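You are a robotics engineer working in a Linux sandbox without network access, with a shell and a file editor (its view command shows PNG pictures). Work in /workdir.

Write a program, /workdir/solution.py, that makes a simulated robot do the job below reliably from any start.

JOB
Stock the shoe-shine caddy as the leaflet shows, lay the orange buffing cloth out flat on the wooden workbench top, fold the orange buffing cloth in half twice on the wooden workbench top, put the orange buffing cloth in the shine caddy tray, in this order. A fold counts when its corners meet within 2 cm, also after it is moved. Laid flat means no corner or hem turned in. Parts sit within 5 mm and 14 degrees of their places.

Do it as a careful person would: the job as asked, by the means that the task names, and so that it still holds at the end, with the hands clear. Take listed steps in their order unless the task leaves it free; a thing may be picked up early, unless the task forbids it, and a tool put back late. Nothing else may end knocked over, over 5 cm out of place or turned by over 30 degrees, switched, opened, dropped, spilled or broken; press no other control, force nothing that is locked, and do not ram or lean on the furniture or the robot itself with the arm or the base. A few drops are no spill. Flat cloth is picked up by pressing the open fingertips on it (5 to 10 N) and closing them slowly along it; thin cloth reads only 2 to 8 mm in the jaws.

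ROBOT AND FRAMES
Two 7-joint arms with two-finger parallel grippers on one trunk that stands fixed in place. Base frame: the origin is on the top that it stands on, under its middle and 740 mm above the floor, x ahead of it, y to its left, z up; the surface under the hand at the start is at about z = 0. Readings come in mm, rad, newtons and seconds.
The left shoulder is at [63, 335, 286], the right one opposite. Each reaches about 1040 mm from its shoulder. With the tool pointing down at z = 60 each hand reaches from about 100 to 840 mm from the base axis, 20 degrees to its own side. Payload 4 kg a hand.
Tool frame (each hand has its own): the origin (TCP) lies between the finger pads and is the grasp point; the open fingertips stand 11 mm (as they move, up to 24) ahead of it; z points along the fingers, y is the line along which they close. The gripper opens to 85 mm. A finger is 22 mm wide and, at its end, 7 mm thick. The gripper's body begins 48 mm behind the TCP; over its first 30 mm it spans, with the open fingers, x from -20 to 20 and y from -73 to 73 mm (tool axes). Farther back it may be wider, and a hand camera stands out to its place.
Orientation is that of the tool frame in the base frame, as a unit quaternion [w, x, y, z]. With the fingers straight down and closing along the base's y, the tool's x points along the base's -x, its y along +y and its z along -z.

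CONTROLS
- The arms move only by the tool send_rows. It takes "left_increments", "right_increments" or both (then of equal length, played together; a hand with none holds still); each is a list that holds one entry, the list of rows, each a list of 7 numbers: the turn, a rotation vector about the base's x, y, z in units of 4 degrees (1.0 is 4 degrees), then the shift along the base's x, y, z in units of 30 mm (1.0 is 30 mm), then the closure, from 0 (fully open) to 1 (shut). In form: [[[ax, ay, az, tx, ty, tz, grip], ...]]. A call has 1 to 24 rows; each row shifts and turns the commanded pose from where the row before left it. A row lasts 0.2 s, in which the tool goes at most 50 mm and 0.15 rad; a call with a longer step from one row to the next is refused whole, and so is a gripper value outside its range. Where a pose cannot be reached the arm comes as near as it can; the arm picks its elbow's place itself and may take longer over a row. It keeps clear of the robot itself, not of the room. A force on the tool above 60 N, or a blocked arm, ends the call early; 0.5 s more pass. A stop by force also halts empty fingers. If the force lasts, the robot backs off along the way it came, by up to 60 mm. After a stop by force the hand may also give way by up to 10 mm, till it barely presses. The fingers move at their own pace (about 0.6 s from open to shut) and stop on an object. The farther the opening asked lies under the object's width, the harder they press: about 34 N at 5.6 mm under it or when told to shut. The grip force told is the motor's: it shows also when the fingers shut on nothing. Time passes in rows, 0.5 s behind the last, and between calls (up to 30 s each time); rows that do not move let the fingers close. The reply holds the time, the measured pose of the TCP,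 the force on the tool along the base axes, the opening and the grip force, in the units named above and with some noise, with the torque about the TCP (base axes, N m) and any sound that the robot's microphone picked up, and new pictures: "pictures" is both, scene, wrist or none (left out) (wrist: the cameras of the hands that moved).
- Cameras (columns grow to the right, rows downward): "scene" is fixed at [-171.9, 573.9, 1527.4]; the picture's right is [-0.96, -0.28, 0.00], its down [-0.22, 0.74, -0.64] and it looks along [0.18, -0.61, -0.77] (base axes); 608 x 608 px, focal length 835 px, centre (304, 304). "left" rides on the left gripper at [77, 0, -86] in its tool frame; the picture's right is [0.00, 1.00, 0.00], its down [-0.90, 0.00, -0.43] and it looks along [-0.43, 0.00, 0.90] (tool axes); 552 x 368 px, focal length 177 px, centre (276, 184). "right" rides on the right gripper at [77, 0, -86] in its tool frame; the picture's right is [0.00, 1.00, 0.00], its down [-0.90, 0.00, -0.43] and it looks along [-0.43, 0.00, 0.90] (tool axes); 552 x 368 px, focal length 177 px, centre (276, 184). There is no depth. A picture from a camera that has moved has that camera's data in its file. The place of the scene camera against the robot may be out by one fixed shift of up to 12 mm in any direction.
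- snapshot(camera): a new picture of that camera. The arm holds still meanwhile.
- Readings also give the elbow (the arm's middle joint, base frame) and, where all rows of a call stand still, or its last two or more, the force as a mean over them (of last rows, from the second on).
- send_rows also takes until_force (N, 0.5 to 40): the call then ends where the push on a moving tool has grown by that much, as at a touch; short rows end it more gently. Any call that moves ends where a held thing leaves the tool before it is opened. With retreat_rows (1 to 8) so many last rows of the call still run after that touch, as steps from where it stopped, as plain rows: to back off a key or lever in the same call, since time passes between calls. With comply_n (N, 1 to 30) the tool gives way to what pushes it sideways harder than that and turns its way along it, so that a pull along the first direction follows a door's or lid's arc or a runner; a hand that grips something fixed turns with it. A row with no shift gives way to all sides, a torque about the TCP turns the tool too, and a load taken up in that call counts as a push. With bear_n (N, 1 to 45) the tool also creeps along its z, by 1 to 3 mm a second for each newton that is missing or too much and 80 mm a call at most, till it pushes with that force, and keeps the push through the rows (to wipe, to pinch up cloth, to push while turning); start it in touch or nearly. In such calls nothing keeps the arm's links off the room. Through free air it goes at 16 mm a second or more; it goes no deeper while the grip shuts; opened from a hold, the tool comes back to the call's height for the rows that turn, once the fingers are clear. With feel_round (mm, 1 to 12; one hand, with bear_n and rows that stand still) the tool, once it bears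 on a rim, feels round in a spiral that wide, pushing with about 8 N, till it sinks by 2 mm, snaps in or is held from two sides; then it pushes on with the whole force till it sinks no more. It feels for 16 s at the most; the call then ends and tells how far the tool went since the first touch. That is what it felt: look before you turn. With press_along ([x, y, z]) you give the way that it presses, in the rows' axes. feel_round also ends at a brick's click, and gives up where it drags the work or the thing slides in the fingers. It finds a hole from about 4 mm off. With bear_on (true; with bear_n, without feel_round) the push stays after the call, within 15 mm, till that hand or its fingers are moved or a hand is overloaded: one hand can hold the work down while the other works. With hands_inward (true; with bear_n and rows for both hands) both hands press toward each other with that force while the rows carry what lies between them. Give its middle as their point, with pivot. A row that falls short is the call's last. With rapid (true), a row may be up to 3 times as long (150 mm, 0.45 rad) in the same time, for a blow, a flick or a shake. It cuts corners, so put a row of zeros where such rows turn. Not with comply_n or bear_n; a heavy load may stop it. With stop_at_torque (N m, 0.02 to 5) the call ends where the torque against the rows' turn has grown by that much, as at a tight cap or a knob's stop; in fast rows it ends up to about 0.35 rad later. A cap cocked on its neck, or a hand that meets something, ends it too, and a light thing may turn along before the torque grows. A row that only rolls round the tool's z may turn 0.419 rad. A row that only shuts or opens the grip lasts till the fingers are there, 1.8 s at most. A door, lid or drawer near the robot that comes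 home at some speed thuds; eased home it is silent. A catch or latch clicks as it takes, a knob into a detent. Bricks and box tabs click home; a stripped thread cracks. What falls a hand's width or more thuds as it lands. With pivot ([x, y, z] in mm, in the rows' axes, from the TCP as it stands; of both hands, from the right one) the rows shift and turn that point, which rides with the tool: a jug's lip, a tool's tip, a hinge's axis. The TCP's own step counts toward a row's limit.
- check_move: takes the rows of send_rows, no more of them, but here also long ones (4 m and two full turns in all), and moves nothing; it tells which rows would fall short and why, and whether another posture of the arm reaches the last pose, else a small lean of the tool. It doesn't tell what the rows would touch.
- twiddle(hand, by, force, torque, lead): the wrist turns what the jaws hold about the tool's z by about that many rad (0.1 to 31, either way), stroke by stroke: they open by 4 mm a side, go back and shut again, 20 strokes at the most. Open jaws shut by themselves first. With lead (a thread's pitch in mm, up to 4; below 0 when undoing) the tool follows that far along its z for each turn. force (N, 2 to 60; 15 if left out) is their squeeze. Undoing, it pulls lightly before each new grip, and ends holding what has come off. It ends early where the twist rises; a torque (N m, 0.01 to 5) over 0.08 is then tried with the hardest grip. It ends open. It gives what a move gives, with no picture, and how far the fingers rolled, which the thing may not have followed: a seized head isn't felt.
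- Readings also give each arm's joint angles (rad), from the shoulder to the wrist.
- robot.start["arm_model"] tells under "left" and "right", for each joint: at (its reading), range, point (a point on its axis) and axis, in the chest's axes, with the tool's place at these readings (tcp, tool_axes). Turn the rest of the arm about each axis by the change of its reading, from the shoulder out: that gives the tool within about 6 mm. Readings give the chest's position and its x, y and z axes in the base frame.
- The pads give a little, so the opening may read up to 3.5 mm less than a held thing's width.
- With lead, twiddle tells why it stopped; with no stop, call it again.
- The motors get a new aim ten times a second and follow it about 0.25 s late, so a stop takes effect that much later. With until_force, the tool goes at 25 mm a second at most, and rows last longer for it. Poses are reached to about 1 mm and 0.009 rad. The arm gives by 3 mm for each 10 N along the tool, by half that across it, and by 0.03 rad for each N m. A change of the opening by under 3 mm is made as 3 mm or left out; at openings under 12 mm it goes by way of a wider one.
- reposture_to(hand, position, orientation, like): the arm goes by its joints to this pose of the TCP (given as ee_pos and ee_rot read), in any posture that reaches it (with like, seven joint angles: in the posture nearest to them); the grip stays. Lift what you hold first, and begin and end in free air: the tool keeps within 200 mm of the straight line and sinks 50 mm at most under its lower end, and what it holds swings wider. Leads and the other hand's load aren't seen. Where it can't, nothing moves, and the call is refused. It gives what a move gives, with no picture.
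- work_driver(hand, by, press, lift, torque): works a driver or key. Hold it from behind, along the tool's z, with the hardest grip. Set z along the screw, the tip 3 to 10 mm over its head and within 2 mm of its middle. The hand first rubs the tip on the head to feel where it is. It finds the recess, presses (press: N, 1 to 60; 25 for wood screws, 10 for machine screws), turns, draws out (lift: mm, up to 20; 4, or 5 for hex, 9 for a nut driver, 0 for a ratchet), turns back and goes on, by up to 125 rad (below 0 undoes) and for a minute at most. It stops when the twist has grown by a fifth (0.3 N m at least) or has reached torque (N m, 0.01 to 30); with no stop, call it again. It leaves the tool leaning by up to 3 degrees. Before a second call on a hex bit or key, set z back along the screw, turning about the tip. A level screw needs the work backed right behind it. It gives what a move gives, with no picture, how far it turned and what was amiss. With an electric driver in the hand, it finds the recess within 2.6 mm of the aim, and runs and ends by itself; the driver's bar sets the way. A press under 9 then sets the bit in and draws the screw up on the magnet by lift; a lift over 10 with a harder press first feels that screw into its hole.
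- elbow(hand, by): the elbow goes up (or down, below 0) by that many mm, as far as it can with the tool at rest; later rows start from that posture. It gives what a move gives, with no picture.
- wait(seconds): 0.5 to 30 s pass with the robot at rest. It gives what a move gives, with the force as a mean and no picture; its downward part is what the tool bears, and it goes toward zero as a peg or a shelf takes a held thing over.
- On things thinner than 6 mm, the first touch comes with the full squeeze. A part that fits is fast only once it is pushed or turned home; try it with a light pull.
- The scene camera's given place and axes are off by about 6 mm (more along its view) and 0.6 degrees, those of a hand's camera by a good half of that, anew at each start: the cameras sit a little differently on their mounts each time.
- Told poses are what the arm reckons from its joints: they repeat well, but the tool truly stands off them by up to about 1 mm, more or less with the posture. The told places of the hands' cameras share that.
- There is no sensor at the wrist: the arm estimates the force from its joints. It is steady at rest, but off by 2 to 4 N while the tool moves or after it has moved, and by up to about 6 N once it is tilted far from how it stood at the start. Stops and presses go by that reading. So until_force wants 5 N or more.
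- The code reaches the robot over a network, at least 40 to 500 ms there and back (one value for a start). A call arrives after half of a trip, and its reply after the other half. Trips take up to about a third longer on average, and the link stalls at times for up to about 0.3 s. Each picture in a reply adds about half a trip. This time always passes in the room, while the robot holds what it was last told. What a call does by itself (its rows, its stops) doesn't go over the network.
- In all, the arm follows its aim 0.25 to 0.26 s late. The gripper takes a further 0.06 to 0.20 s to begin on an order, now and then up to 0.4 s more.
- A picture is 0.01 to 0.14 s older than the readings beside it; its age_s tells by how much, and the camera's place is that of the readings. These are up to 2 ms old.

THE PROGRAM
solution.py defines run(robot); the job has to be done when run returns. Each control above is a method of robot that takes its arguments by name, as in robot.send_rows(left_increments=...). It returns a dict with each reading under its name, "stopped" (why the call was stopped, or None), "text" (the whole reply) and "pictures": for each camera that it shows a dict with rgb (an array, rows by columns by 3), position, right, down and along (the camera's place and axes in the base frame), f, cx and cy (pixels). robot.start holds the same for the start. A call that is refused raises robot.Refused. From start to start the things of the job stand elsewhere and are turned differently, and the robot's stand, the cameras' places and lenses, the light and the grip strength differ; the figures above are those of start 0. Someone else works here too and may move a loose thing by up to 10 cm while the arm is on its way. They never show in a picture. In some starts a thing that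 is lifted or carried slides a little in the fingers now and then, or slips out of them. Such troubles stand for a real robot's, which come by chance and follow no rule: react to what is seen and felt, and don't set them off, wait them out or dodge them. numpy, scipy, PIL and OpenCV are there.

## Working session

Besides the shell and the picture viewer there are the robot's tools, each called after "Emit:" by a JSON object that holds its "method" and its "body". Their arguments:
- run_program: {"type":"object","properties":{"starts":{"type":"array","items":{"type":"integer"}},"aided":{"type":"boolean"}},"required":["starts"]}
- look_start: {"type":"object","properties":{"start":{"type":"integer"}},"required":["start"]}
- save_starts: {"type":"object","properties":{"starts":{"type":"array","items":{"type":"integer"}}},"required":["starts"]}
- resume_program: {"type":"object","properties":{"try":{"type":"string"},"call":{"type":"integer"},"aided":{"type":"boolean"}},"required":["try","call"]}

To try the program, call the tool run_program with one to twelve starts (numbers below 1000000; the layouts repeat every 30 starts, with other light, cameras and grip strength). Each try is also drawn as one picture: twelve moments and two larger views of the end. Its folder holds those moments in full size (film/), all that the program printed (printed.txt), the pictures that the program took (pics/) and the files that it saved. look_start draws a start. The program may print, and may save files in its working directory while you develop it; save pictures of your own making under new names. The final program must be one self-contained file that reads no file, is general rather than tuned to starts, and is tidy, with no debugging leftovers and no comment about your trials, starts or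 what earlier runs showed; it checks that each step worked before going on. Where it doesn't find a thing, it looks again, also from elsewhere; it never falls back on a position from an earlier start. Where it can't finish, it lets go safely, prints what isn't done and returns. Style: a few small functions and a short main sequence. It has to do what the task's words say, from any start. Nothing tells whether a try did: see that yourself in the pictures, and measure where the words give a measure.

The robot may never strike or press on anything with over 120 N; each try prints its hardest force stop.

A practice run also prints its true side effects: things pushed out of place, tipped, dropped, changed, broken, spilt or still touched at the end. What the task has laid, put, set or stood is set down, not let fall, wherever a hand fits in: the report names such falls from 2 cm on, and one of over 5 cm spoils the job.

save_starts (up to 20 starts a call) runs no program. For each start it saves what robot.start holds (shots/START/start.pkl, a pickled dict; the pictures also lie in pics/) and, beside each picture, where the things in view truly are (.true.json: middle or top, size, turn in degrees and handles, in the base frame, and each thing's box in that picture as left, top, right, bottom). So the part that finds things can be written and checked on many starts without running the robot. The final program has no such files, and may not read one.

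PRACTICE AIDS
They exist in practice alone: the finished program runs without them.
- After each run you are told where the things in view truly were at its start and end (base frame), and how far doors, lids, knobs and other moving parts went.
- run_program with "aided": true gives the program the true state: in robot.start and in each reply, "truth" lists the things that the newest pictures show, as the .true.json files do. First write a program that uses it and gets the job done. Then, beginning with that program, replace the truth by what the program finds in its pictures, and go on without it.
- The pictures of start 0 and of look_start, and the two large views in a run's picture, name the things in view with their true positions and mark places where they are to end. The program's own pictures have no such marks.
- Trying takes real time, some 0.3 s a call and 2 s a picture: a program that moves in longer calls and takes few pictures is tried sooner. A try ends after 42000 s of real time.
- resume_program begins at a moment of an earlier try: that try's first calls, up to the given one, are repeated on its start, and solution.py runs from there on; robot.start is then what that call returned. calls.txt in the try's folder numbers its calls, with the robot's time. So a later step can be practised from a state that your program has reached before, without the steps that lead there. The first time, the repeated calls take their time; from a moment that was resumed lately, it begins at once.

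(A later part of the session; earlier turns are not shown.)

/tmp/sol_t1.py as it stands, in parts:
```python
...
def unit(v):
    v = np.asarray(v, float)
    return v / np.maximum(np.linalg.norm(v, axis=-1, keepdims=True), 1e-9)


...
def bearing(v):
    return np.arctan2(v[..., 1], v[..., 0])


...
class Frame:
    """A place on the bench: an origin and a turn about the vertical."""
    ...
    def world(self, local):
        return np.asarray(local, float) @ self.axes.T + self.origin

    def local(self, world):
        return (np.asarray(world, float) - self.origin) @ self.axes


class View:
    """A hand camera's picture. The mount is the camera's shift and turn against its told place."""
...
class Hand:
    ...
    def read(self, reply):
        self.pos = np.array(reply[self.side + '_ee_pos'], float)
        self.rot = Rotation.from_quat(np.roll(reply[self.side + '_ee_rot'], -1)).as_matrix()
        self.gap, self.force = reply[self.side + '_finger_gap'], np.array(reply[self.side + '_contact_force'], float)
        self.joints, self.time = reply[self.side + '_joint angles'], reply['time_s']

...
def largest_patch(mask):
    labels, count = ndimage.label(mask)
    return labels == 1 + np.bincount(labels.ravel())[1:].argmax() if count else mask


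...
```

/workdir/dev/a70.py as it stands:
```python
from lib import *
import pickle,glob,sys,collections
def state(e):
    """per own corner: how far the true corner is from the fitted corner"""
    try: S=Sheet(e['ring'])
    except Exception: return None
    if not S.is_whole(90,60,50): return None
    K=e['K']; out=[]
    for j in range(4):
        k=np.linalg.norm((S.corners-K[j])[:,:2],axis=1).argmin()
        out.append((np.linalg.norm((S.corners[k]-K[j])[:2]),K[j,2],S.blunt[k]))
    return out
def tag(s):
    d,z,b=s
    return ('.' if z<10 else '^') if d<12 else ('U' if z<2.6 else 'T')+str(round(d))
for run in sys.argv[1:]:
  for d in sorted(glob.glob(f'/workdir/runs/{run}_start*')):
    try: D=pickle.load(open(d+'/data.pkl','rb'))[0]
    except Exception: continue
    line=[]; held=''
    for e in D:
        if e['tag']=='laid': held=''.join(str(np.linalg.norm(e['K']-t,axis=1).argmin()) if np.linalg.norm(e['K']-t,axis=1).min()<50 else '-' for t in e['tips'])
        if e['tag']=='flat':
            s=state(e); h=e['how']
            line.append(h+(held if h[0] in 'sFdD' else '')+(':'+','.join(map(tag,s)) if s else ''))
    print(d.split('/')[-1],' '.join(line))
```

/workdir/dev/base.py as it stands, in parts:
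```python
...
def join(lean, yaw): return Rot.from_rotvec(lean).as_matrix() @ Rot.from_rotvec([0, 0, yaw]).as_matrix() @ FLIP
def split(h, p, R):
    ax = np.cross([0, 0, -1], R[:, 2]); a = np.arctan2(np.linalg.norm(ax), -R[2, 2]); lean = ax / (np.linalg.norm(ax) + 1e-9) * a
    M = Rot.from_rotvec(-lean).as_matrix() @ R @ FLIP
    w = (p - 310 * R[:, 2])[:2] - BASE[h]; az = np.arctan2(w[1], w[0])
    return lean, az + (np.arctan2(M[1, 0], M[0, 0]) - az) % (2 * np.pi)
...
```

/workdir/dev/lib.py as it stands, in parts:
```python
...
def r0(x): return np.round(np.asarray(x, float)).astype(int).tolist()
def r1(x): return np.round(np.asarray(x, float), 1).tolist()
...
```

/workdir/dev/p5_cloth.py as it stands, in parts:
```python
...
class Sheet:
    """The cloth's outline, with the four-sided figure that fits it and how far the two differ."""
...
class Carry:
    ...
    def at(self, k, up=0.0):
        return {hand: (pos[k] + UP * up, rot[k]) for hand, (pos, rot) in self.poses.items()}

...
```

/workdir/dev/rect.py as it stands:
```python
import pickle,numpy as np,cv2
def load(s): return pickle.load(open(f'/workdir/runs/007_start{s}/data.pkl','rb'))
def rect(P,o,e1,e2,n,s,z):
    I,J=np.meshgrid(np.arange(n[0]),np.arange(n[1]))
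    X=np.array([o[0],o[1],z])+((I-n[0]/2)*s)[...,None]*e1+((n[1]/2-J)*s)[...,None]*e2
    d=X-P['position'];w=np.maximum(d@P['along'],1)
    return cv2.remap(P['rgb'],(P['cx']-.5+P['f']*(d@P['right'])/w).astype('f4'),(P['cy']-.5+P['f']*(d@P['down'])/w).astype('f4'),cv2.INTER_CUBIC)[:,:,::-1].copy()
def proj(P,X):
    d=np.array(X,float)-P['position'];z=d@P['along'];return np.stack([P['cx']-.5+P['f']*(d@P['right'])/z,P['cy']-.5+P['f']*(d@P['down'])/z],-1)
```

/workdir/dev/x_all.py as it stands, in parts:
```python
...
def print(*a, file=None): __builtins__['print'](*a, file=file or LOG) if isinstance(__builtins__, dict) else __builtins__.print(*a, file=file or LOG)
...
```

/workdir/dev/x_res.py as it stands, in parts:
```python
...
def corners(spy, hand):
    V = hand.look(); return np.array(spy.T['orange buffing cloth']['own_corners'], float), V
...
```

```bash
cd /workdir/dev; cat x_exp.py x_note.py x_spy.py x_all.py mk.sh mka.sh mkf.sh ed.py t_all.py; cat a82.py
```

```text
def choose(*a): return a[CTX['rng'].integers(len(a))]
def vary(): pass
def kinds(sheet):
    K = true_cloth()[1]; out = []
    for c in sheet.corners:
        j = np.linalg.norm((K - c)[:, :2], axis=1).argmin(); d = np.linalg.norm((K[j] - c)[:2]); z = K[j, 2]
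        out.append((('.' if z < 12 else '^') if d < 13 else 'U' if z < 2.6 else 'T', int(j), round(d), round(z)))
    return out
def inspect(hands, bench, sheet, ks, when):
    r = hands[1]; solids = bench.solids + [hands[0].at_rest()]
    for k in ks:
        corner, out = sheet.corners[k], unit(sheet.corners[k] - sheet.middle)
        a = look_from(r, at_height(corner - 90 * out, 70), bearing(out), solids, pitch=0.45)
        b = look_from(r, at_height(corner + 60 * out, 110), bearing(out), solids, pitch=-0.3)
        DATA.append(dict(tag='corner', when=when, t=SPY[0].t, K=true_cloth()[1], k=k, ring=sheet.ring, views=[keep(a), keep(b)]))
    rise(hands, bench.solids)
def show(sheet): log('   state', *[f'{j}{a}{d}/{z}' for a, j, d, z in sorted(kinds(sheet), key=lambda s: s[1])])
def loop(hands, bench, sheet):
    held, shares, heaps, slips, misses, under, stuck = [], [], 0, 0, 0, set(), False
    while True:
        shares, heaps, deeper = shares + [sheet.share], (heaps + 1) * (sheet.share < 0.28), 7 * (slips % 3); carry = None
        same = bool(misses % 2 and sheet.share > 0.85)
        if not heaps and not stalled(shares):
            carry = get_ready(hands, stuck and spreads(hands, bench, sheet, held, deeper, True, True) or spreads(hands, bench, sheet, held, deeper, same))
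        if not carry: carry, shares = get_ready(hands, drags(hands, bench, sheet, held, top_only=heaps % 5 > 2 or stalled(shares))), []
        done = lay_down(carry); held = [pos for pos, _ in carry.at(-1 if done else 1).values()]; rise(hands, bench.solids)
        sheet = find_cloth(hands, bench, carry.lane.world([-CLOTH / 2, 0, 0]) if done else sheet.middle); V.update(same=same)
        note('flat', sheet, ('Fs'[carry.pressed] if carry.taut else 'dD'[carry.gap == 36]) + 'x' * (not done))
        misses, slips, stuck = (misses + done) * (sheet.share > 0.76), (slips + 1) * (not done), False
        if not done or not sheet.is_whole(90, 70, 55): continue
        show(sheet)
        ks = [k for k in range(4) if not is_near(sheet.corners[k], held)] if not carry.pressed else range(4) if sheet.is_whole(55, 38, 38) else []
        for turn_ in range(2):
            st = kinds(sheet); inspect(hands, bench, sheet, ks, turn_); ks = [k for k in ks if st[k][0] != '.' and not (turn_ and st[k][0] == 'U')]; how = ''
            for k in ks:
                op = 'n' if st[k][0] == 'U' else 'u' if st[k][0] == '^' or turn_ else choose('u', 'w'); how += op + str(st[k][1])
                dict(n=unroll, u=uncurl, w=wipe_corner)[op](hands, bench, sheet, k)
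            if not ks: break
            where = sheet.corners[ks]; sheet = find_cloth(hands, bench, sheet.middle); note('flat', sheet, how); show(sheet)
            if not sheet.is_whole(90, 70, 55): break
            ks = [k for k in range(4) if is_near(sheet.corners[k], where)]
        now = {j for a, j, d, z in kinds(sheet) if a == 'U' and d > 15}; stuck, under = bool(now & under) and carry.pressed, now
        if all(s[0] == '.' for s in kinds(sheet)):
            if not sheet.is_flat(): sheet = tug_hems(hands, bench, sheet)
            if sheet.is_flat(): log('FLAT', round(SPY[0].t)); misses = 0
def run(robot):
    import traceback
    robot = Spy(robot); LIMIT[0] = 1700
    try:
        hands = [Hand(robot, side) for side in ('left', 'right')]; bench = survey(hands)
        CTX.update(hands=hands, bench=bench, rng=np.random.default_rng(abs(int(bench.leaflet.origin @ [10, 70, 0])))); vary()
        slide_leaflet(hands, bench, Frame(*bench.frame.world([170, 345, 0])[:2], bench.frame.yaw), 50); measure_brink(hands, bench)
        loop(hands, bench, find_cloth(hands, bench, bench.middle + 220 * bench.brink.axes[:, 0]))
    except Exception as e: log('TIME' if 'dev time' in str(e) else traceback.format_exc()[-700:])
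    dump()

V = {}; NPIC = [0]; STAGE = ['flat']; CTX = {}
def spread_of(K): return round(max(np.linalg.norm(a - b) for a, b in combinations(K, 2)))
def true_cloth(): c = SPY[0].T['orange buffing cloth']; return c, np.array(c['own_corners'], float)
def keep(v): return (v.picture, v.pos, v.rot, v.gap)
def peek(tag, point, outward, z=55):
    hands, bench = CTX['hands'], CTX['bench']; r = hands[1]; r.opening = OPEN
    pos, rot, room = r.eased(at_height(point - 5 * outward, z), pointing(bearing(-outward), 0.5), bench.solids)
    if room > 5 and travel(r, (pos, rot), bench.solids):
        v = r.look(); DATA.append(dict(tag=tag, t=SPY[0].t, K=true_cloth()[1], views=[keep(v)]))
    rise([r], bench.solids)
def note(tag, x, *more):
    spy = SPY[0]
    if tag in ('parts', 'close', 'near', 'held', 'down', 'felt', 'plan'): return note_stock(tag, x, *more)
    if tag == 'tip':
        K = true_cloth()[1]; j = np.linalg.norm(K - x, axis=1).argmin(); DATA.append(dict(tag='tip', t=spy.t, K=K, corner=x, more=more[1:], views=[keep(more[0])]))
        return log('  tip', round(spy.t), j, 'true', r0(K[j, 2]), 'in', r0(np.linalg.norm((K[j] - x)[:2])), 'beyond, slope', r1(more[1:]), 'est', round(3 + more[1] / max(more[2] - .3, .5)))
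    if tag == 'brink': return log(tag, r1(x), r1(more))
    if tag == 'leaflet':
        t = spy.T['caddy leaflet']; f = lambda F: (*r0(F.origin[:2]), r0(np.degrees(wrapped(F.yaw))))
        return log(tag, round(spy.t), 'seen', f(x), 'expected', f(more[0]), 'true', r0(t['centre'][:2]), t['yaw'])
    if tag == 'caddy':
        t = spy.T['wooden shine caddy']; return log(tag, round(spy.t), r1(x.world(WELLS[[0, 3]]) - more[0].world(WELLS[[0, 3]])), round(more[1], 2), r1(x.origin[:2] - t['centre'][:2]))
    if tag == 'at':
        h = CTX['hands'][1]; v = h.look(); K = true_cloth()[1]; DATA.append(dict(tag='at', stage=x, t=spy.t, K=K, views=[keep(v)]))
        return log('  at', x, r0(more[0].local(h.pos + 24 * h.rot[:, 2])), r0(more[0].local(K)), spread_of(K), h.gap)
    if tag == 'wipe':
        inward, h, n = more; v = h.look() if n else None; c, K = true_cloth(); j = np.linalg.norm(K - x, axis=1).argmin(); q = K[j] - at_height(x, 0)
        DATA.append(dict(tag='wipe%d' % n, t=spy.t, K=K, corner=x, inward=inward, views=[keep(v)] if n else [])); CTX.setdefault('w', []).append(r0([q @ inward, q @ np.cross(UP, inward), q[2]]))
        if n == 2: log('  wipe', h.side[0], j, *CTX.pop('w'), 'gap', h.gap)
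        return
    if isinstance(x, Carry):
        hs = list(x.poses); r = CTX['hands'][1]; see = False; v = r.look() if see else None; c, K = true_cloth(); tips = np.array([h.pos + tip_ahead(h.gap) * h.rot[:, 2] for h in hs])
        DATA.append(dict(tag=tag, stage=STAGE[0], t=spy.t, K=K, open=c['lies_open'], tips=tips, gaps=[h.gap for h in hs], lane=[*x.lane.origin[:2], x.lane.yaw], V=dict(V), info=getattr(x, 'info', None), views=[keep(v)] if see else []))
        if tag == 'carry': log(f'  carry t{spy.t:.0f}', ''.join(h.side[0] for h in hs), 'lane', r0(CTX['bench'].caddy.local(x.lane.origin)[:2]), r0(np.degrees(wrapped(x.lane.yaw - CTX['bench'].caddy.yaw))), 'm', round(x.merit), *getattr(x, 'info', {}).values(), 'gaps', [h.gap for h in hs])
        return
    c, K = true_cloth(); NPIC[0] += 1; pic = spy.last['pictures']['right']; r = CTX['hands'][1]; W = View(pic, r.pos, r.rot, r.gap, r.mount)
    DATA.append(dict(tag=tag, t=spy.t, K=K, ring=x.ring, open=c['lies_open'], top=c['top_z'], how=more[0] if tag == 'flat' else tag, V=dict(V), views=[keep(W)]))
    CTX['share'] = x.share; ctr = x.middle; n = 260; k = 1.9 if x.share > 0.35 or tag == 'flat' else 1.1
    I, J = np.meshgrid(np.arange(n), np.arange(n)); X = np.stack([(I - n / 2) * k, (n / 2 - J) * k, I * 0 + 20 * (tag == 'f3')], -1) @ CTX['bench'].caddy.axes.T + ctr
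    im = sample(pic['rgb'], W.project(X))[:, :, ::-1].copy()
    for q in (K - ctr) @ CTX['bench'].caddy.axes: cv2.circle(im, (int(round(n / 2 + q[0] / k)), int(round(n / 2 - q[1] / k))), 2, (255, 0, 0), -1)
    cv2.putText(im, f'{NPIC[0]}{more[0] if tag == "flat" else tag} ' + (f'{c["lies_open"]}' if tag in ('flat', 'f1') else f'{spread_of(K)}'), (4, 252), 0, .7, (255, 255, 255), 2); cv2.imwrite(f'top_{NPIC[0]:02d}{tag}.png', im)
    t = f'{NPIC[0]} {more[0] if tag == "flat" else tag} t{spy.t:.0f} share {x.share:.2f} ' + (f'sides {r0(x.sides)} blunt {r0(x.blunt)} rag {x.ragged.max():.0f} ' if x.share > 0.8 or tag != 'flat' else '') + f'| open {c["lies_open"]} top {c["top_z"]:.0f}'
    if tag == 'flat': log(t, r0(np.linalg.norm(K - np.roll(K, -1, 0), axis=1)), r0(K[:, 2]) if x.share > 0.8 else '')
    else: L = more[0].local(K); log(t, r0(L), 'spread', spread_of(K) if x.share < 0.4 else sorted(round(np.linalg.norm(a - b)) for a, b in combinations(K, 2))[:2])
    vary()
def dump():
    if 'bench' in CTX: b = CTX['bench']; pickle.dump((DATA, CTX['hands'][1].mount, b.wood, [*b.caddy.origin[:2], b.caddy.yaw]), open('data.pkl', 'wb'))


# ---- dev only: truth bookkeeping, logging
import pickle, sys
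LOG = open('log.txt', 'w', buffering=1); CALLS = open('moves.txt', 'w', buffering=1); SPY = []; DATA = []; LIMIT = [2800]
def log(*a): print(*a, file=LOG); print('#', *a, file=CALLS)
def r0(x): return np.round(np.asarray(x, float)).astype(int).tolist()
def r1(x): return np.round(np.asarray(x, float), 1).tolist()
class Spy:
    def __init__(s, robot):
        s.r = robot; s.start = robot.start; s.Refused = robot.Refused; s.T = {}; s.t = 0; s.n = 0; s.note(robot.start); SPY.append(s)
    def note(s, rep):
        for t in rep.get('truth') or []: s.T[t['name']] = t
        s.t = rep.get('time_s', s.t); s.last = rep
        for l in rep['text'].split('\n'):
            if l and not l.startswith(('time_s', 'left_', 'right_', 'chest', 'taken', 'left joints', 'right joints', 'stops so far', 'hardest press')) and 'changed by as much' not in l and 'every row' not in l:
                log('  !', s.t, l.replace('out of reach, approached as far as the arm can', 'short')[:170])
        return rep
    def __getattr__(s, name):
        def call(**k):
            try: rep = s.note(getattr(s.r, name)(**k))
            except s.Refused as e: log('  ! refused', name, str(e)[:150]); raise
            if s.t > LIMIT[0]: raise RuntimeError('dev time limit')
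            s.n += 1; f = sys._getframe(1); who = []
            while f and len(who) < 2:
                if f.f_code.co_name not in ('send', 'move', 'grip', 'shift', '<listcomp>', '<genexpr>'): who.append(f.f_code.co_name)
                f = f.f_back
            hs = [h for h in ('left', 'right') if (h + '_increments' in k or k.get('hand') == h) and h + '_ee_pos' in rep]
            print(s.n, s.t, '<'.join(who), name[:4], {a: b for a, b in k.items() if np.isscalar(b) and a != 'hand'} or '', 'STOP' if rep.get('stopped') else '',
                  *[f"{h[0]}{r1(rep[h + '_ee_pos'])} F{r0(rep[h + '_contact_force'])} g{rep[h + '_finger_gap']} q{r1(rep[h + '_joint angles'])}" for h in hs], file=CALLS)
            return rep
        return call
TRUE = dict(zip([k.name for k in KINDS], ('black polish tin', 'tan polish tin', 'leather cream bottle', 'polish dauber')))
def part_error(p):
    if p is None: return None
    t = SPY[0].T.get(TRUE[p.kind.name]); c = p.at(p.kind.length / 2); tilt = round(float(np.degrees(arccos(p.axis[2]))))
    return (p.kind.name[:3], r1(c - t['centre']), tilt, t['tilt']) if t else (p.kind.name[:3], r0(c), tilt)
def note_stock(tag, *a):
    spy = SPY[0]
    if tag in ('parts', 'close', 'near', 'held'):
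        log(tag, round(spy.t), *[part_error(p) for p in a[0]], r1(np.multiply(a[2:], 100)) or '')
        DATA.append(dict(tag=tag, t=spy.t, parts=[p and (p.kind.name, p.foot, p.axis) for p in a[0]], T=dict(spy.T), views=[(v.picture, v.pos, v.rot, v.gap) for v in a[1]]))
    elif tag == 'plan': log(' plan', round(spy.t), r0(np.degrees(a[0][:2])), a[0][2], 'take z', r1(a[1][1][:, 2]), 'give z', r1(a[2][1][:, 2]), 'y', r1(a[2][1][:, 1]), 'high', r0(a[3][0][0][2]))
    else: log(' ', tag, round(spy.t), r1(a[0]))

_run, _survey = run, survey
def survey(hands): b = _survey(hands); CTX.update(hands=hands, bench=b, rng=np.random.default_rng(abs(int(b.leaflet.origin @ [10, 70, 0])))); return b
def choose(*a): return a[CTX['rng'].integers(len(a))]
def vary(): pass
def print(*a, file=None): __builtins__['print'](*a, file=file or LOG) if isinstance(__builtins__, dict) else __builtins__.print(*a, file=file or LOG)
def run(robot):
    import traceback
    try: _run(Spy(robot))
    except Exception as e: log('TIME' if 'dev time' in str(e) else traceback.format_exc()[-700:])
    log('end', SPY[0].t); dump()
_put = put_cloth_away
def put_cloth_away(hands, bench):
    _put(hands, bench); log('DONE', SPY[0].t)
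    if SPY[0].t < 1900: _put(hands, bench); log('DONE again', SPY[0].t)
#!/bin/bash
cd /workdir/dev; F=""; for f in "$@"; do F="$F $f.py"; done; cat $F > ../solution.py; python3 -m py_compile ../solution.py; date
cd /workdir/dev; ./mk.sh p0_head p1_view p2_arm p3_find p4_stock p4b_leaflet p5_cloth p6_main x_spy x_note x_all
#!/bin/bash
# the clean build
cd /workdir/dev; cat p0_head.py p1_view.py p2_arm.py p3_find.py p4_stock.py p4b_leaflet.py p5_cloth.py p6_main.py | grep -vE "^\s*note\(" | python3 -c "
import re,sys; sys.stdout.write(re.sub(r'\n{4,}', '\n\n\n', sys.stdin.read()))" > ../solution.py; python3 -m py_compile ../solution.py; wc -l ../solution.py; date
import re
class F:
    def __init__(s,p): s.p='/workdir/dev/'+p+'.py';s.s=open(s.p).read()
    def sub(s,name,new,kind='def'):
        m=re.search(r'^%s %s[(:].*?(?=^\n\n|\Z)'%(kind,name),s.s,re.S|re.M);assert m,name
        s.s=s.s[:m.start()]+new.lstrip('\n')+s.s[m.end()+(0 if new else 2):]
    def rep(s,a,b,n=1):
        assert s.s.count(a)==n,(a,s.s.count(a));s.s=s.s.replace(a,b)
    def __enter__(s): return s
    def __exit__(s,t,*a):
        if t is None: open(s.p,'w').write(s.s)
# whole-run smoke test of solution.py with an ideal cloth: python3 t_all.py N [stock]
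import sys
s=open('/workdir/solution.py').read()+'''
import time,os,sys
C={'n':0}
def _rect(F,a,b,w): C['K']=F.world([[a,-w,3],[b,-w,3],[b,w,3],[a,w,3]])
_lay,_slide,_take,_stock=lay_down,slide,take_by_faces,stock
def lay_down(c,*a):
    r=_lay(c,*a); C['n']+=1; n=C['n']
    if c.size: _rect(c.lane,14-c.size[0],14,c.size[1]/2*(0.8 if not C.get('bad') else 1)); C['bad']=1; C['s']=c.size
    else: _rect(c.lane,*((-260,0,80) if n==1 else (-270,17,138) if n==2 else (-298,17,147)))
    return r
def slide(c):
    R=_slide(c); (h,(p,r)),=c.poses.items(); t=p+16*r[...,2]; C['K']=(C['K']-t[1]*[1,1,0])@R.T+t[-1]*[1,1,0]; return R
def take_by_faces(h,*a): _rect(C['b'].brink,25-C['s'][1],25-C['s'][1]/2,C['s'][0]/2); return _take(h,*a)
def find_cloth(h,b,g,height=525):
    C['b']=b; look_down(h,b,g,height)
    if 'K' not in C: _rect(Frame(*b.caddy.world([-370,140,0])[:2],b.caddy.yaw+1.5),-150,0,80)
    if abs(g[2]-18)<.01: _rect(Frame(*g[:2],b.caddy.yaw),-75,75,75)
    K=C['K']; return Sheet(np.concatenate([np.linspace(K[k-1],K[k],120,endpoint=False) for k in range(4)]))
_tip=tip_height
def tip_height(*a):
    _tip(*a); C['t']=C.get('t',0)+1; print('tip look',np.round(a[0][1].pos),np.round(a[0][1].rot[2,2],2)); return 20*(C['t']==2)
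def look_for_leaflet(h,b,g): b.furnish(g,b.parts)
def stock(h,b,k):
    if len(sys.argv)>2 and not C.get('st'):
        C['st']=1; os.environ['GAP']='53'
        try: _stock(h,b,k)
        finally: os.environ['GAP']='4'
    b.furnish(b.leaflet,[Part(k,b.caddy.world(k.well),UP) for k in KINDS])
'''
n=sys.argv[1]; open(f'/tmp/sol_t{n}.py','w').write(s)
exec(open('/workdir/dev/mock.py').read().replace('/workdir/solution.py',f'/tmp/sol_t{n}.py').replace('/tmp/mock','/tmp/mock'+n))
if 'class Spy' in s: print('\n'.join(l[:80] for l in open('log.txt').read().split('\n') if not l.startswith(('  wipe','  at','near','close','held',' plan','  down'))))
from lib import *
exec(open('a70.py').read().split('for run in')[0])
def tag(s):
    d,z,b=s
    return ('.' if z<12 else '^') if d<13 else ('U' if z<2.6 else 'T')+str(round(d))
for d in sorted(glob.glob(f'/workdir/runs/{sys.argv[1]}_start*')):
    D=pickle.load(open(d+'/data.pkl','rb'))[0]; line=[]
    for e in D:
        if e['tag']=='laid': held=''.join(str(np.linalg.norm(e['K']-t,axis=1).argmin()) if np.linalg.norm(e['K']-t,axis=1).min()<55 else '-' for t in e['tips'])
        if e['tag']=='flat':
            s=state(e); h=e['how']
            line.append((' | ' if h[0] in 'sF' else ' ')+h+(held+('k' if e['V'].get('same') else '')+f"={100*e['open']:.0f}" if h[0] in 'sFdD' else '')+(':'+''.join(map(tag,s)) if s else '')+('*' if s and Sheet(e['ring']).is_flat() else ''))
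    print(d.split('start')[-1],''.join(line))
```

```bash
cd /workdir/dev; mkdir -p old070; cp p*_*.py old070/; python3 a82.py 070; cat a88.py; cat lib.py
```

```text
1  d3=37 | s-3=38 | s21=76:..T13. | s10=97:.^.^* u3u1:....* | s32=99:....* | s10=95:..T25. u2:.... t:....* t:....* | s21=96:...U54 n3:.... t:.... t:....* t:....* | s03=98:....* | s21=96:.T21.. u1:....* | s03=98:.... t:....* | s21=94:T28... u0:U24... | s21k=97:....*
11  d0=28 d2=36 | s02=46 | s02=47 | s2-=49 | sx03=45 D-=41 | s32=48 | s21=71:U19U23.T47 | s2-=34 d0=43 | s10=61 | s10=59 | s03=66:.U36T46T51 | Fx30=64:^U39T47T49 | s21=66:T20U33U44T45 | F12=56 | s01=78:^T52.U57 w1u0n3:^T35.T48 u3u1u0:T17T36.T47 | s01=82:T23T48.T44 u1w0w3:T24T47.T45
13  d-=33 d0=49 | sx0-=46 | s02=54 dx1=55 | s02=61 | s21=82:.T16U18U47 | s32=84 | s10=96:.T14.^ u3w1:.^..* u1:....* | s32=99:....* | s10=100:....* | s32=100:....* | s10=92:..U31. n2:..T41. u2:..T45. | s03k=98:.^^. u1u2:.... t:....* | s21=93:U31^..
14  d3=30 d1=37 | s01=83:T49U29.U27 n1w0n3:U44U25.U62 | sx23=79:U48U27T17U48 | s01=91:^U24.U21 n3n1u0:.U23.. | F32=79:..T53T43 | s10=94:...U40 n3:...U36 | s--=28 d2=41 | s-0=54 | s01=83:.U29.. n1:.U31.^ | s23=98:....* | s30=98:....
15  d1=27 d3=44 | s-3=58 | s32=77 | s03=67 | s32=85:U51..T28 | s03=75:U51T33.U25 | F30=50 | s02=44 | s23=80:T47U79.T18 | s30=74:T42U41T38T19 D2=44 | s-2=61 | s30=92:U16U40^. n0u2n1:U15U26.. | F03k=63 | s21=88:T29T27.^ w1u3u0:T30T26.. u1u0:T28T26..
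2  d1=40 | s2-=34 | s02=53 | s21=68 | s21=70:T74U41.U27 | s03=84:U27T21^. n0u1u2:U30^.. u1:U30^.. | s21=97:U28T17.. n0u1:.^.. u1:.^.. | s32=98:.^^.* u2u1:.^^.* u2u1:.^^.* | s32k=98:.^^.* u2u1:..^. u2:....* | s21=98:U23T19^.
3  d3=39 | s21=83:..U47U68 | s21=84:..U39T50 n2u3:..U36T32 u3:..U36T32 | F12=74:.U32.. | s30=97:.^.. u1:.... t:.... | s30k=98:....* | s12=98:.^.U55 u1n3:.^.T52 u1u3:.^.T58 | s12k=98:...T56 u3:...U58 | s12=91:.U34.T62 n1w3:.U31.T61 u3:.U30.T63 | sx2-k=61 | s30=63 | s01=93:...T84 | s12k=96:...T58 w3:...T58 u3:...T62 | sx30=89:T20..T63
4  d1=36 | s31=39 | s31=41 | s31=38 D3=25 d2=30 d0=33 | s02=41 | s30=54 | s30=65 | s23=94:^T16.. u0w1:^^.. u0u1:^^..* | s23k=99:^^.. u1u0:.^..* u1:.^..* | s01=99:^...* u0:....* | s23=100:^^..* u1u0:....*
5  d-=36 | s1-=39 | s31=46 | s31=54 | s31=49 | s31=53 | s21=82:T52T16.. u1u0:T53... u0:T52... | s03=88 | s21=99:....* | s03=99:...U17 n3:...^ u3:....* | s21=97:....* | s03=95:..T44T14 w2w3:...^* u3:....* | s21=95:.... t:....*
6  d1=37 | s21=54 | s03=82 | s10=90:..U41U87 | F01=80:T73T38.. | s23=92:T14..T13 u0u3:...T15 u3:...T13 | s01=99:....* | s30=98:....* | s12=99:...U17 n3:.... t:....* | s30=94:..T38. w2:..T24. u2:....* | s12=99:.U25.. n1:.... t:....*
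8  d2=27 d1=42 | s21=50 | s13=46 | s32=64 | s03=74:U61U52^T18 | s03=74:U62U53^T23 | Fx-3=47 d2=30 d3=22 d3=25 D-=35 | s1-=60 | s21=80:U45U18^U50 u2n3n0n1:U46U27.U48 | F01=52 | sx2-=25 d2=38 | s20=39
9  d3=36 | s13=49 | s01=95:...U40 n3:...U46 | s01k=96:...U42 n3:...U44 | F10=72:T73T29.T29 u3:T72T29.^ u3:T71T29.^ | s32=100:...^* u3:....* | s10=99:....* | s32=100:....* | s10=99:....* | s32=99:...^* u3:....* | s10=98:....* | s32=99:....* | s10=95:..U45.
from lib import *
exec(open('a70.py').read().split('for run in')[0])
for d in sorted(glob.glob('/workdir/runs/070_start*')):
    for e in pickle.load(open(d+'/data.pkl','rb'))[0]:
        if e['tag']=='flat':
            s=state(e)
            if s and max(x[0] for x in s)<13:
                S=Sheet(e['ring'])
                if not S.is_flat() or e['open']<.965: print(d[-2:],e['how'],e['open'],round(S.share,2),r0(S.lacking),r0(S.blunt),r0(S.ragged),S.is_flat())
import pickle, sys, os
_src = ''.join(open(f'/workdir/dev/{p}.py').read() for p in ('p0_head','p1_view','p2_arm','p3_find','p4_stock','p4b_leaflet','p5_cloth'))
exec(_src)
def r0(x): return np.round(np.asarray(x, float)).astype(int).tolist()
def r1(x): return np.round(np.asarray(x, float), 1).tolist()
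def note(*a): pass
import glob, json
from rect import load
class Stub:
    def __init__(s, n): s.start = pickle.load(open(f'/workdir/shots/{n}/start.pkl', 'rb'))
def truth_of(n):
    T = {}
    for f in glob.glob(f'/workdir/shots/{n}/pics/*.true.json'):
        t = json.load(open(f)); T.update({x['name']: x for x in (t if isinstance(t, list) else t.get('things'))})
    return T
def frame_of(t): return Frame(*t['centre'][:2], np.radians(t['yaw']))
LAYOUT_B = (2, 6, 12, 22, 24, 29)
def bench_of(n):
    m = n if n in (1,2,3,6,12,14,16,18,20,22,23,26) else 2 if n in LAYOUT_B else 1
    D, T = load(m); hands = [Hand(Stub(n), s) for s in ('left', 'right')]
    v = [View(d['pic'], d['pos'], d['rot'] if np.shape(d['rot']) == (3, 3) else Rotation.from_quat(np.roll(d['rot'], -1)).as_matrix(), 85, np.zeros(6)) for d in D if d['side'] == 'right']
    return hands, Bench(hands, v, wood_tone(v), frame_of(T['wooden shine caddy']), frame_of(truth_of(n)['caddy leaflet']))
```

```bash
cd /workdir/dev; cat a81.py; for r in 057 058 059; do python3 a81.py $r; done; cat a70.py | head -20; cat > a89.py <<'E'
from lib import *
exec(open('a70.py').read().split('for run in')[0])
for d in sorted(glob.glob('/workdir/runs/070_start*')):
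    o=[]
    for e in pickle.load(open(d+'/data.pkl','rb'))[0]:
        if e['tag']=='flat':
            s=state(e)
            if s and max(x[0] for x in s)<13: o.append(e['how']+':'+','.join(str(round(x[1])) for x in s))
    print(d[-2:],*o)
E
python3 a89.py
```

```text
from lib import *
def sp(K): return round(max(np.linalg.norm(a-b) for a,b in combinations(K,2)))
for run in sys.argv[1:]:
  for d in sorted(glob.glob(f'/workdir/runs/{run}_start*')):
    try: D=pickle.load(open(d+'/data.pkl','rb'))[0]
    except Exception: continue
    for e in D:
        if e['tag']=='flat': F=e
        if e['tag']=='f1': F1=e
        if e['tag']=='f2': F2=e
        if e['tag']=='at' and e['stage']=='laid': L=e
        if e['tag']=='f3':
            o=np.argsort(e['K'][:,2])
            print(d.split('/')[-1],'flat',r0(F['K'][o,2]),'f1',r0(F1['K'][o,2]),'f2',r0(F2['K'][o,2]),sp(F2['K'][:,:2]),sp(F2['K']),'laid',sp(L['K']),'tray',r0(e['K'][o,2]-e['K'][o[0],2]),r0(e['K'][o[0],2]),sp(e['K'][:,:2]),sp(e['K']))
057_start32 flat [3, 9, 4, 1] f1 [1, 9, 5, 2] f2 [1, 3, 5, 6] 83 83 laid 105 tray [0, 6, 15, 22] 26 111 112
057_start33 flat [13, 2, 6, 1] f1 [1, 5, 8, 2] f2 [1, 2, 5, 12] 15 18 laid 16 tray [0, 1, 6, 11] 19 9 13
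057_start34 flat [1, 2, 4, 6] f1 [12, 19, 8, 1] f2 [4, 6, 7, 16] 10 15 laid 11 tray [0, 2, 4, 11] 23 7 13
057_start36 flat [2, 6, 5, 1] f1 [4, 10, 11, 5] f2 [2, 4, 5, 8] 6 8 laid 10 tray [0, 3, 6, 8] 19 4 9
057_start8 flat [1, 1, 1, 11] f1 [1, 3, 4, 1] f2 [1, 3, 5, 14] 10 16 laid 11 tray [0, 2, 5, 11] 19 8 12
058_start35 flat [3, 6, 2, 26] f1 [1, 10, 4, 1] f2 [1, 3, 8, 1] 73 73 laid 191 tray [0, 5, 10, 21] 19 199 199
058_start37 flat [11, 1, 1, 7] f1 [13, 8, 11, 1] f2 [3, 8, 10, 14] 73 73 laid 285 tray [0, 1, 2, 12] 27 286 286
058_start43 flat [1, 6, 7, 5] f1 [5, 7, 11, 1] f2 [3, 2, 4, 15] 9 15 laid 9 tray [0, 1, 2, 9] 22 10 14
058_start44 flat [2, 3, 7, 2] f1 [1, 3, 9, 1] f2 [1, 3, 4, 10] 7 10 laid 5 tray [0, 3, 4, 11] 19 7 12
058_start45 flat [6, 1, 1, 1] f1 [3, 3, 7, 4] f2 [1, 2, 19, 19] 16 24 laid 8 tray [0, 2, 4, 6] 19 7 7
058_start45 flat [4, 1, 1, 1] f1 [3, 3, 17, 14] f2 [1, 1, 15, 13] 15 18 laid 9 tray [0, 1, 10, 11] 19 9 14
058_start46 flat [14, 5, 3, 1] f1 [1, 13, 17, 14] f2 [1, 3, 5, 7] 13 14 laid 18 tray [0, 6, 8, 9] 19 17 18
058_start47 flat [1, 4, 1, 5] f1 [3, 5, 7, 1] f2 [2, 4, 6, 11] 10 13 laid 15 tray [0, 3, 5, 9] 20 8 12
058_start48 flat [8, 5, 2, 1] f1 [1, 13, 5, 1] f2 [1, 9, 9, 10] 6 10 laid 7 tray [0, 8, 8, 10] 19 11 15
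058_start52 flat [1, 8, 1, 1] f1 [10, 12, 1, 1] f2 [8, 6, 1, 1] 10 13 laid 7 tray [0, 2, 5, 6] 25 3 6
058_start54 flat [2, 1, 1, 9] f1 [5, 7, 5, 1] f2 [11, 9, 3, 1] 14 16 laid 8 tray [0, 2, 7, 13] 21 12 18
058_start62 flat [8, 3, 1, 1] f1 [1, 5, 14, 9] f2 [17, 6, 5, 3] 22 24 laid 23 tray [0, 3, 5, 6] 19 24 24
from lib import *
import pickle,glob,sys,collections
def state(e):
    """per own corner: how far the true corner is from the fitted corner"""
    try: S=Sheet(e['ring'])
    except Exception: return None
    if not S.is_whole(90,60,50): return None
    K=e['K']; out=[]
    for j in range(4):
        k=np.linalg.norm((S.corners-K[j])[:,:2],axis=1).argmin()
        out.append((np.linalg.norm((S.corners[k]-K[j])[:2]),K[j,2],S.blunt[k]))
    return out
def tag(s):
    d,z,b=s
    return ('.' if z<10 else '^') if d<12 else ('U' if z<2.6 else 'T')+str(round(d))
for run in sys.argv[1:]:
  for d in sorted(glob.glob(f'/workdir/runs/{run}_start*')):
    try: D=pickle.load(open(d+'/data.pkl','rb'))[0]
    except Exception: continue
    line=[]; held=''
t1 s:3,14,6,20 u3u1:3,2,6,8 s:3,2,5,11 u2:4,4,9,9 t:4,5,5,3 t:5,2,6,5 n3:9,1,7,1 t:3,1,8,1 t:3,1,5,1 t:3,1,6,1 s:4,1,9,1 u1:5,5,8,5 s:5,5,8,5 t:5,6,8,5 s:1,10,6,4
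11
13 u3w1:1,12,10,11 u1:1,6,10,11 s:2,5,8,6 s:1,10,10,3 s:3,10,8,7 s:1,13,17,4 u1u2:1,7,10,4 t:1,7,10,5
14 s:1,6,7,9 s:7,10,9,5
15
t2 n0u1:1,12,11,1 u1:1,13,11,1 s:1,15,16,6 u2u1:1,13,13,5 u2u1:1,13,12,3 s:1,15,16,6 u2u1:1,8,14,5 u2:1,9,11,5
t3 s:4,16,1,1 u1:4,9,1,1 t:4,9,1,1 s:5,9,1,2
t4 u0w1:13,21,8,1 u0u1:13,18,8,1 s:13,16,5,1 u1u0:10,17,5,1 u1:10,17,6,1 s:16,9,7,1 u0:11,11,7,2 s:13,12,5,2 u1u0:11,7,5,2
t5 s:1,1,6,1 n3:7,1,6,13 u3:7,1,6,5 s:10,1,7,7 w2w3:7,1,5,12 u3:7,1,5,6 s:9,10,4,7 t:4,3,5,6
t6 s:1,4,7,6 s:1,4,8,2 n3:3,4,8,2 t:3,3,7,1 u2:1,2,7,1 n1:2,1,7,3 t:2,1,7,1
t8
t9 s:1,6,5,15 u3:1,6,5,7 s:1,7,7,7 s:2,4,4,8 s:1,8,6,10 s:2,5,4,12 u3:2,5,4,1 s:1,8,7,2 s:2,5,5,6
```

```bash
cd /workdir/dev; cat a86.py a87.py; grep -n "def largest_patch" -A8 p3_find.py; grep -n "class Bench" -A60 p3_find.py
```

```text
from lib import *
rows=[]
G=np.stack(np.meshgrid(np.arange(-70,70),np.arange(-25,26),3,indexing='ij'),-1)[:,:,0]
for d in sorted(glob.glob('/workdir/runs/070_start*')):
    n=int(d.split('start')[-1]); D,mount,wood,cad=pickle.load(open(d+'/data.pkl','rb'))
    for e in D:
        if e['tag']!='corner': continue
        S=Sheet(e['ring']); k=e['k']; corner=S.corners[k]; out=unit(corner-S.middle); F=Frame(*corner[:2],bearing(out)); K=F.local(e['K']); j=np.linalg.norm(K[:,:2],axis=1).argmin()
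        view=View(*e['views'][0],mount); L=F.local(S.ring); high=(L[:,0]-np.maximum(abs(L[:,1])-25,0)).max(); lows=[]
        for w in ([1,0,0,0],[1,-.3,0,0],[1,.3,0,0]):
          o=view.at(((view.tones-wood)@np.float32(w))*view.free,F.world(G))
          for th in (.3,.4,.5):
            m=largest_patch(o>th*np.percentile(o[:20],50)); lows.append(G[m][:,0].max() if m.any() else -70)
        sl=-F.local(view.eye)[0]/view.eye[2]
        rows.append((n,e['t'],np.linalg.norm(K[j,:2]),K[j,2],high,sl,S.blunt[k],S.share,K[j,0],*lows))
np.save('/tmp/tips.npy',np.array(rows))
from lib import *
rows=[]
G=np.stack(np.meshgrid(np.arange(-70,70),np.arange(-25,26),3,indexing='ij'),-1)[:,:,0]
for d in sorted(glob.glob('/workdir/runs/070_start*')):
    n=int(d.split('start')[-1]); D,mount,wood,cad=pickle.load(open(d+'/data.pkl','rb'))
    for e in D:
        if e['tag']!='corner': continue
        S=Sheet(e['ring']); k=e['k']; corner=S.corners[k]; out=unit(corner-S.middle); F=Frame(*corner[:2],bearing(out)); K=F.local(e['K']); j=np.linalg.norm(K[:,:2],axis=1).argmin()
        view=View(*e['views'][0],mount); L=F.local(S.ring); high=(L[:,0]-np.maximum(abs(L[:,1])-25,0)).max()
        t=view.at((view.tones-wood)*view.free[...,None],F.world(G)); o=t@[1,-.3,0,0]
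        m=largest_patch(o>.4*np.median(o[:20])); low=G[m][:,0].max()
        m2=largest_patch((o>.4*np.median(o[:20]))&(t[...,2]>np.median(t[:20,:,2])-.55)); low2=G[m2][:,0].max()
        z=.65*low-.5*high; dd=np.linalg.norm(K[j,:2])
        if S.share>.83 and (dd>=13 and (z>9 or K[j,2]>12) or dd<13 and abs(z-K[j,2])>4 or abs(low-low2)>3): print(n,round(e['t']),'d',r0(dd),'z',r0(K[j,2]),'est',r0(z),r0(.65*low2-.5*high),'low',low,'width',m[low+70-12].sum(),'blunt',r0(S.blunt[k]),round(S.share,2))
        if dd<13 and z>11: rows.append(m[low+70-12].sum())
print(np.percentile(rows,[10,50,90,100]))
62:def largest_patch(mask):
63-    labels, count = ndimage.label(mask)
64-    return labels == 1 + np.bincount(labels.ravel())[1:].argmax() if count else mask
65-
66-
67-def caddy_edges():
68-    rims = [circle(at_height(well, BLOCK_TOP), radius, int(radius) + 10) for well, radius in zip(WELLS, WELL_RADII)]
69-    walls = [line([-105, -146, BLOCK_TOP], [105, -146, BLOCK_TOP], 20), line([-100, 146, RIM], [100, 146, RIM], 12)]
70-    walls += [line([-100, v, RIM], [100, v, RIM], 16) for v in (-74.7, -67.7)]
178:class Bench:
179-    """What stands on the bench, as solids to keep clear of, and the middle of the room between the caddy and the shirt.
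180-
181-    Its frame is that in which the caddy is first seen, with y toward the wall.
182-    """
183-
184-    def __init__(self, hands, views, wood, caddy, leaflet):
185-        bare = np.max([view.at(coloured(view, wood, 'wood'), PLAN.points) for view in views], axis=0) > 0.6
186-        bare = largest_patch(ndimage.binary_opening(bare, iterations=4))
187-        blue = pooled(views, [coloured(view, wood, 'blue') for view in views], PLAN.points) > 0.3
188-        (start, near, _), (end, wall, _) = np.percentile(caddy.local(PLAN.points[bare]), [0.05, 99.95], axis=0)
189-        start = min(start, caddy.local(hands[0].shoulder)[0] - 45)
190-        self.wood, self.frame, self.caddy = wood, caddy, caddy
191-        self.top = block(caddy, (start, end), (near, wall), 9).distance(PLAN.points) < 0
192-        shirt = Heap(largest_patch(ndimage.binary_opening(blue & self.top & ~bare, iterations=3)))
193-        beyond = [((-2000, 2000), (wall, 2000)), ((min(end, 530) + 20, 2000), (-2000, 2000)),
194-                  ((-2000, 2000), (-2000, near - 480)), ((-2000, start - 45), (wall - 300, 2000))]
195-        board, walls = block(caddy, (-120, 230), (-155, 155), 12), [block(caddy, u, v, 2000) for u, v in beyond]
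196-        self.fixed = robot_solids(hands) + [shirt, board] + walls
197-        for hand in hands:
198-            hand.walls = walls
199-        strips = caddy.world([[(u, v, 50) for v in np.arange(wall - 470, wall - 100, 10)] for u in range(-120, -600, -5)])
200-        width = 5 * len(list(takewhile(lambda strip: shirt.distance(strip).min() > 0, strips)))
201-        self.middle = caddy.world([-120 - max(width, 360) / 2, wall - 290, 0])
202-        self.furnish(leaflet, [])
203-        self.find_brink(near)
204-
205-    def find_brink(self, near):
206-        """Finds where the widest free way leads to the bench's front edge; the brink's x points off the bench."""
207-        ways = self.frame.world([[(u, v, 5) for v in np.arange(near, near + 400, 20)] for u in range(-150, -500, -4)])
208-        self.brink = Frame(*ways[clearance(ways, 0, self.fixed).argmax(), 0, :2], self.frame.yaw - np.pi / 2)
209-        self.top |= np.linalg.norm(PLAN.points - self.brink.origin, axis=-1) < 120
210-
211-    def part(self, kind):
212-        return next((part for part in self.parts if part.kind is kind), None)
213-
214-    def others(self, kind):
215-        return [part for part in self.parts if part.kind is not kind]
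216-
217-    def furnish(self, leaflet, parts):
218-        self.leaflet, self.parts = leaflet, parts
219-        self.steady = self.fixed + [block(self.caddy, *extent) for extent in CADDY]
220-        self.standing = self.steady + [plate_of(leaflet)]
221-        self.solids = self.standing + [part.solid() for part in parts]
222-
223-
224-# ---------------------------------------------------------------- the parts
225-
226-class Kind:
227-    """A part that is round about its axis.
228-
229-    Its profile and the rings that show on it are (height, radius) pairs; so is its mark, a patch of these colours.
230-    A flat part is known by the light ring printed on its lid, a long one by its outline.
231-    """
232-
233-    def __init__(self, name, well, profile, rings, mark, colours, grip):
234-        self.name, self.well, self.rings, self.mark, self.colours, self.grip = name, well, rings, mark, colours, grip
235-        self.heights, self.radii = np.array(profile, float).T
236-        self.length, self.width = self.heights[-1], 2 * self.radii.max()
237-        self.flat = self.length < self.width
238-
```

```bash
cd /workdir/dev; cat > a90.py <<'E'
from lib import *
rows=[]
G=np.stack(np.meshgrid(np.arange(-70,70),np.arange(-25,26),3,indexing='ij'),-1)[:,:,0]
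for d in sorted(glob.glob('/workdir/runs/070_start*')):
    n=int(d.split('start')[-1]); D,mount,wood,cad=pickle.load(open(d+'/data.pkl','rb'))
    for e in D:
        if e['tag']!='corner': continue
        S=Sheet(e['ring']); k=e['k']; corner=S.corners[k]; out=unit(corner-S.middle); F=Frame(*corner[:2],bearing(out)); K=F.local(e['K']); j=np.linalg.norm(K[:,:2],axis=1).argmin()
        view=View(*e['views'][0],mount); L=F.local(S.ring); high=(L[:,0]-np.maximum(abs(L[:,1])-25,0)).max()
        t=view.at((view.tones-wood)*view.free[...,None],F.world(G)); o=t@[1,-.3,0,0]
        m=largest_patch((o>.4*np.median(o[:20]))&(t[...,2]>np.median(t[:20,:,2])-.55)); low=G[m][:,0].max(); eye=F.local(view.eye)
        rows.append((n,np.linalg.norm(K[j,:2]),K[j,2],.65*low-.5*high,eye[2]*(low-high)/(low-eye[0]),m[low+58].sum(),S.blunt[k],S.share,eye[0],eye[2],high))
R=np.array(rows); np.save('/tmp/R.npy',R); g=(R[:,1]<13)
print(len(R),np.percentile(R[:,8:10],[0,5,50,95,100],axis=0).round())
for c in (3,4): e=R[g,c]-R[g,2]; print(c,e.mean().round(2),e.std().round(2),np.polyfit(R[g,c],R[g,2],1).round(2), [(r1(e[(R[g,2]>a)&(R[g,2]<=a+5)].mean())) for a in (0,5,10,15)])
print('flaps: d z est width blunt share')
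for r in R[(R[:,1]>=11)&(R[:,7]>.83)][np.argsort(R[(R[:,1]>=11)&(R[:,7]>.83),6])]: print(r0(r[[0,1,2,4,5]]),r1(r[6]),round(r[7],2),end=' | ')
print()
for run in ('058',):
  for d in sorted(glob.glob(f'/workdir/runs/{run}_start*')):
    D=pickle.load(open(d+'/data.pkl','rb'))[0]
    for e in D:
        if e['tag']=='hang': H=e
        if e['tag']=='f1':
            L=Frame(*H['lane']); x=L.local(H['K']); o=np.lexsort((x[:,0],x[:,1]>0)); print(r0(x[o,0]-x[:,0].mean()),r0(e['K'][o,2]),end='; ')
E
python3 a90.py
```

```text
338 [[-206.  103.]
 [-202.  107.]
 [-196.  116.]
 [-192.  120.]
 [-191.  124.]]
3 -0.08 2.73 [0.84 1.14] [0.7, -0.6, -1.0, -1.4]
4 -0.4 2.59 [ 1.07 -0.01] [1.1, -0.9, -2.3, -3.9]
flaps: d z est width blunt share
[13, 41, 9, 8, 17] 0.5 0.87 | [6, 24, 6, 4, 21] 1.5 0.94 | [14, 24, 1, 6, 31] 1.5 0.89 | [1, 13, 9, 7, 15] 2.0 0.96 | [15, 26, 13, 7, 23] 2.2 0.86 | [14, 25, 1, 9, 29] 2.3 0.84 | [13, 31, 1, 12, 28] 2.6 0.9 | [14, 23, 1, 7, 30] 2.8 0.9 | [14, 36, 1, 9, 39] 3.6 0.91 | [3, 34, 2, 3, 38] 3.9 0.88 | [9, 45, 1, 2, 21] 4.5 0.92 | [1, 12, 5, 6, 24] 4.6 0.96 | [6, 38, 6, 8, 10] 4.8 0.92 | [14, 31, 1, 4, 37] 6.7 0.84 | [15, 27, 14, 7, 16] 6.8 0.88 | [2, 30, 1, 5, 25] 7.1 0.85 | [1, 25, 6, 5, 19] 7.2 0.93 | [5, 44, 3, 12, 8] 7.2 0.92 | [6, 13, 2, 2, 35] 7.2 0.91 | [6, 14, 6, 6, 27] 7.3 0.91 | [13, 31, 1, 1, 19] 8.5 0.91 | [14, 40, 1, 14, 19] 8.8 0.92 | [15, 29, 15, 5, 27] 9.3 0.88 | [15, 15, 1, 3, 38] 9.4 0.9 | [6, 13, 8, 7, 19] 9.4 0.91 | [3, 31, 1, 19, 21] 9.5 0.86 | [4, 16, 27, 20, 18] 9.5 0.93 | [13, 14, 15, 9, 18] 9.6 0.96 | [1, 28, 5, 5, 17] 9.8 0.92 | [1, 21, 6, 6, 23] 9.8 0.94 | [2, 19, 18, 11, 13] 9.9 0.97 | [3, 11, 2, 0, 28] 10.1 0.88 | [3, 36, 1, 10, 24] 10.1 0.84 | [15, 16, 1, 3, 37] 10.1 0.9 | [1, 24, 2, 3, 25] 10.4 0.92 | [6, 15, 5, 4, 22] 10.7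 0.91 | [14, 44, 1, 13, 33] 10.7 0.84 | [15, 30, 14, 5, 28] 11.2 0.86 | [5, 14, 12, 10, 18] 11.9 0.92 | [2, 17, 17, 13, 19] 14.7 0.96 | [14, 21, 1, 14, 29] 15.7 0.89 | [6, 17, 1, 1, 45] 16.1 0.97 | [6, 25, 1, 7, 30] 16.2 0.97 | [5, 17, 1, 3, 38] 17.4 0.97 | [15, 26, 1, 6, 51] 18.5 0.9 | [3, 32, 4, 6, 29] 19.1 0.84 | [2, 28, 1, 14, 38] 19.3 0.96 | [9, 40, 1, 7, 51] 20.0 0.94 | [9, 42, 1, 5, 50] 21.6 0.96 | [9, 44, 1, 4, 51] 22.8 0.93 | [15, 40, 1, 12, 36] 23.2 0.9 | [9, 46, 1, 1, 51] 25.9 0.93 | [3, 58, 3, 9, 32] 27.3 0.94 | [3, 58, 2, 9, 49] 28.0 0.95 | [3, 52, 6, 9, 51] 29.7 0.94 | [3, 58, 5, 11, 41] 31.0 0.93 | [3, 55, 1, 10, 51] 31.3 0.97 | [3, 56, 4, 10, 51] 31.7 0.96 | [3, 61, 3, 8, 51] 32.8 0.86 | [3, 62, 4, 9, 51] 33.6 0.88 | [1, 54, 1, 9, 37] 35.7 0.95 | [14, 62, 1, 13, 30] 47.0 0.84 | 
[-9, 19, -22, 12] [1, 1, 10, 4]; [-14, 6, -8, 16] [11, 8, 13, 1]; [-11, 9, -5, 6] [7, 5, 11, 1]; [-13, 10, -6, 10] [3, 1, 9, 1]; [-2, 1, -3, 3] [3, 3, 7, 4]; [-5, 5, 0, 1] [3, 3, 14, 17]; [-18, 23, -14, 8] [13, 1, 17, 14]; [-10, 12, -5, 3] [5, 3, 7, 1]; [-34, 13, -3, 23] [10, 3, 11, 1]; [-14, 5, -8, 16] [13, 1, 5, 1]; [-1, 0, -4, 5] [1, 1, 12, 10]; [-4, 5, -11, 10] [5, 1, 7, 5]; [-16, 14, -26, 28] [16, 4, 17, 1]; [-10, 7, -6, 10] [14, 9, 5, 1]; [-6, 12, -15, 9] [12, 1, 2, 5]; 
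```

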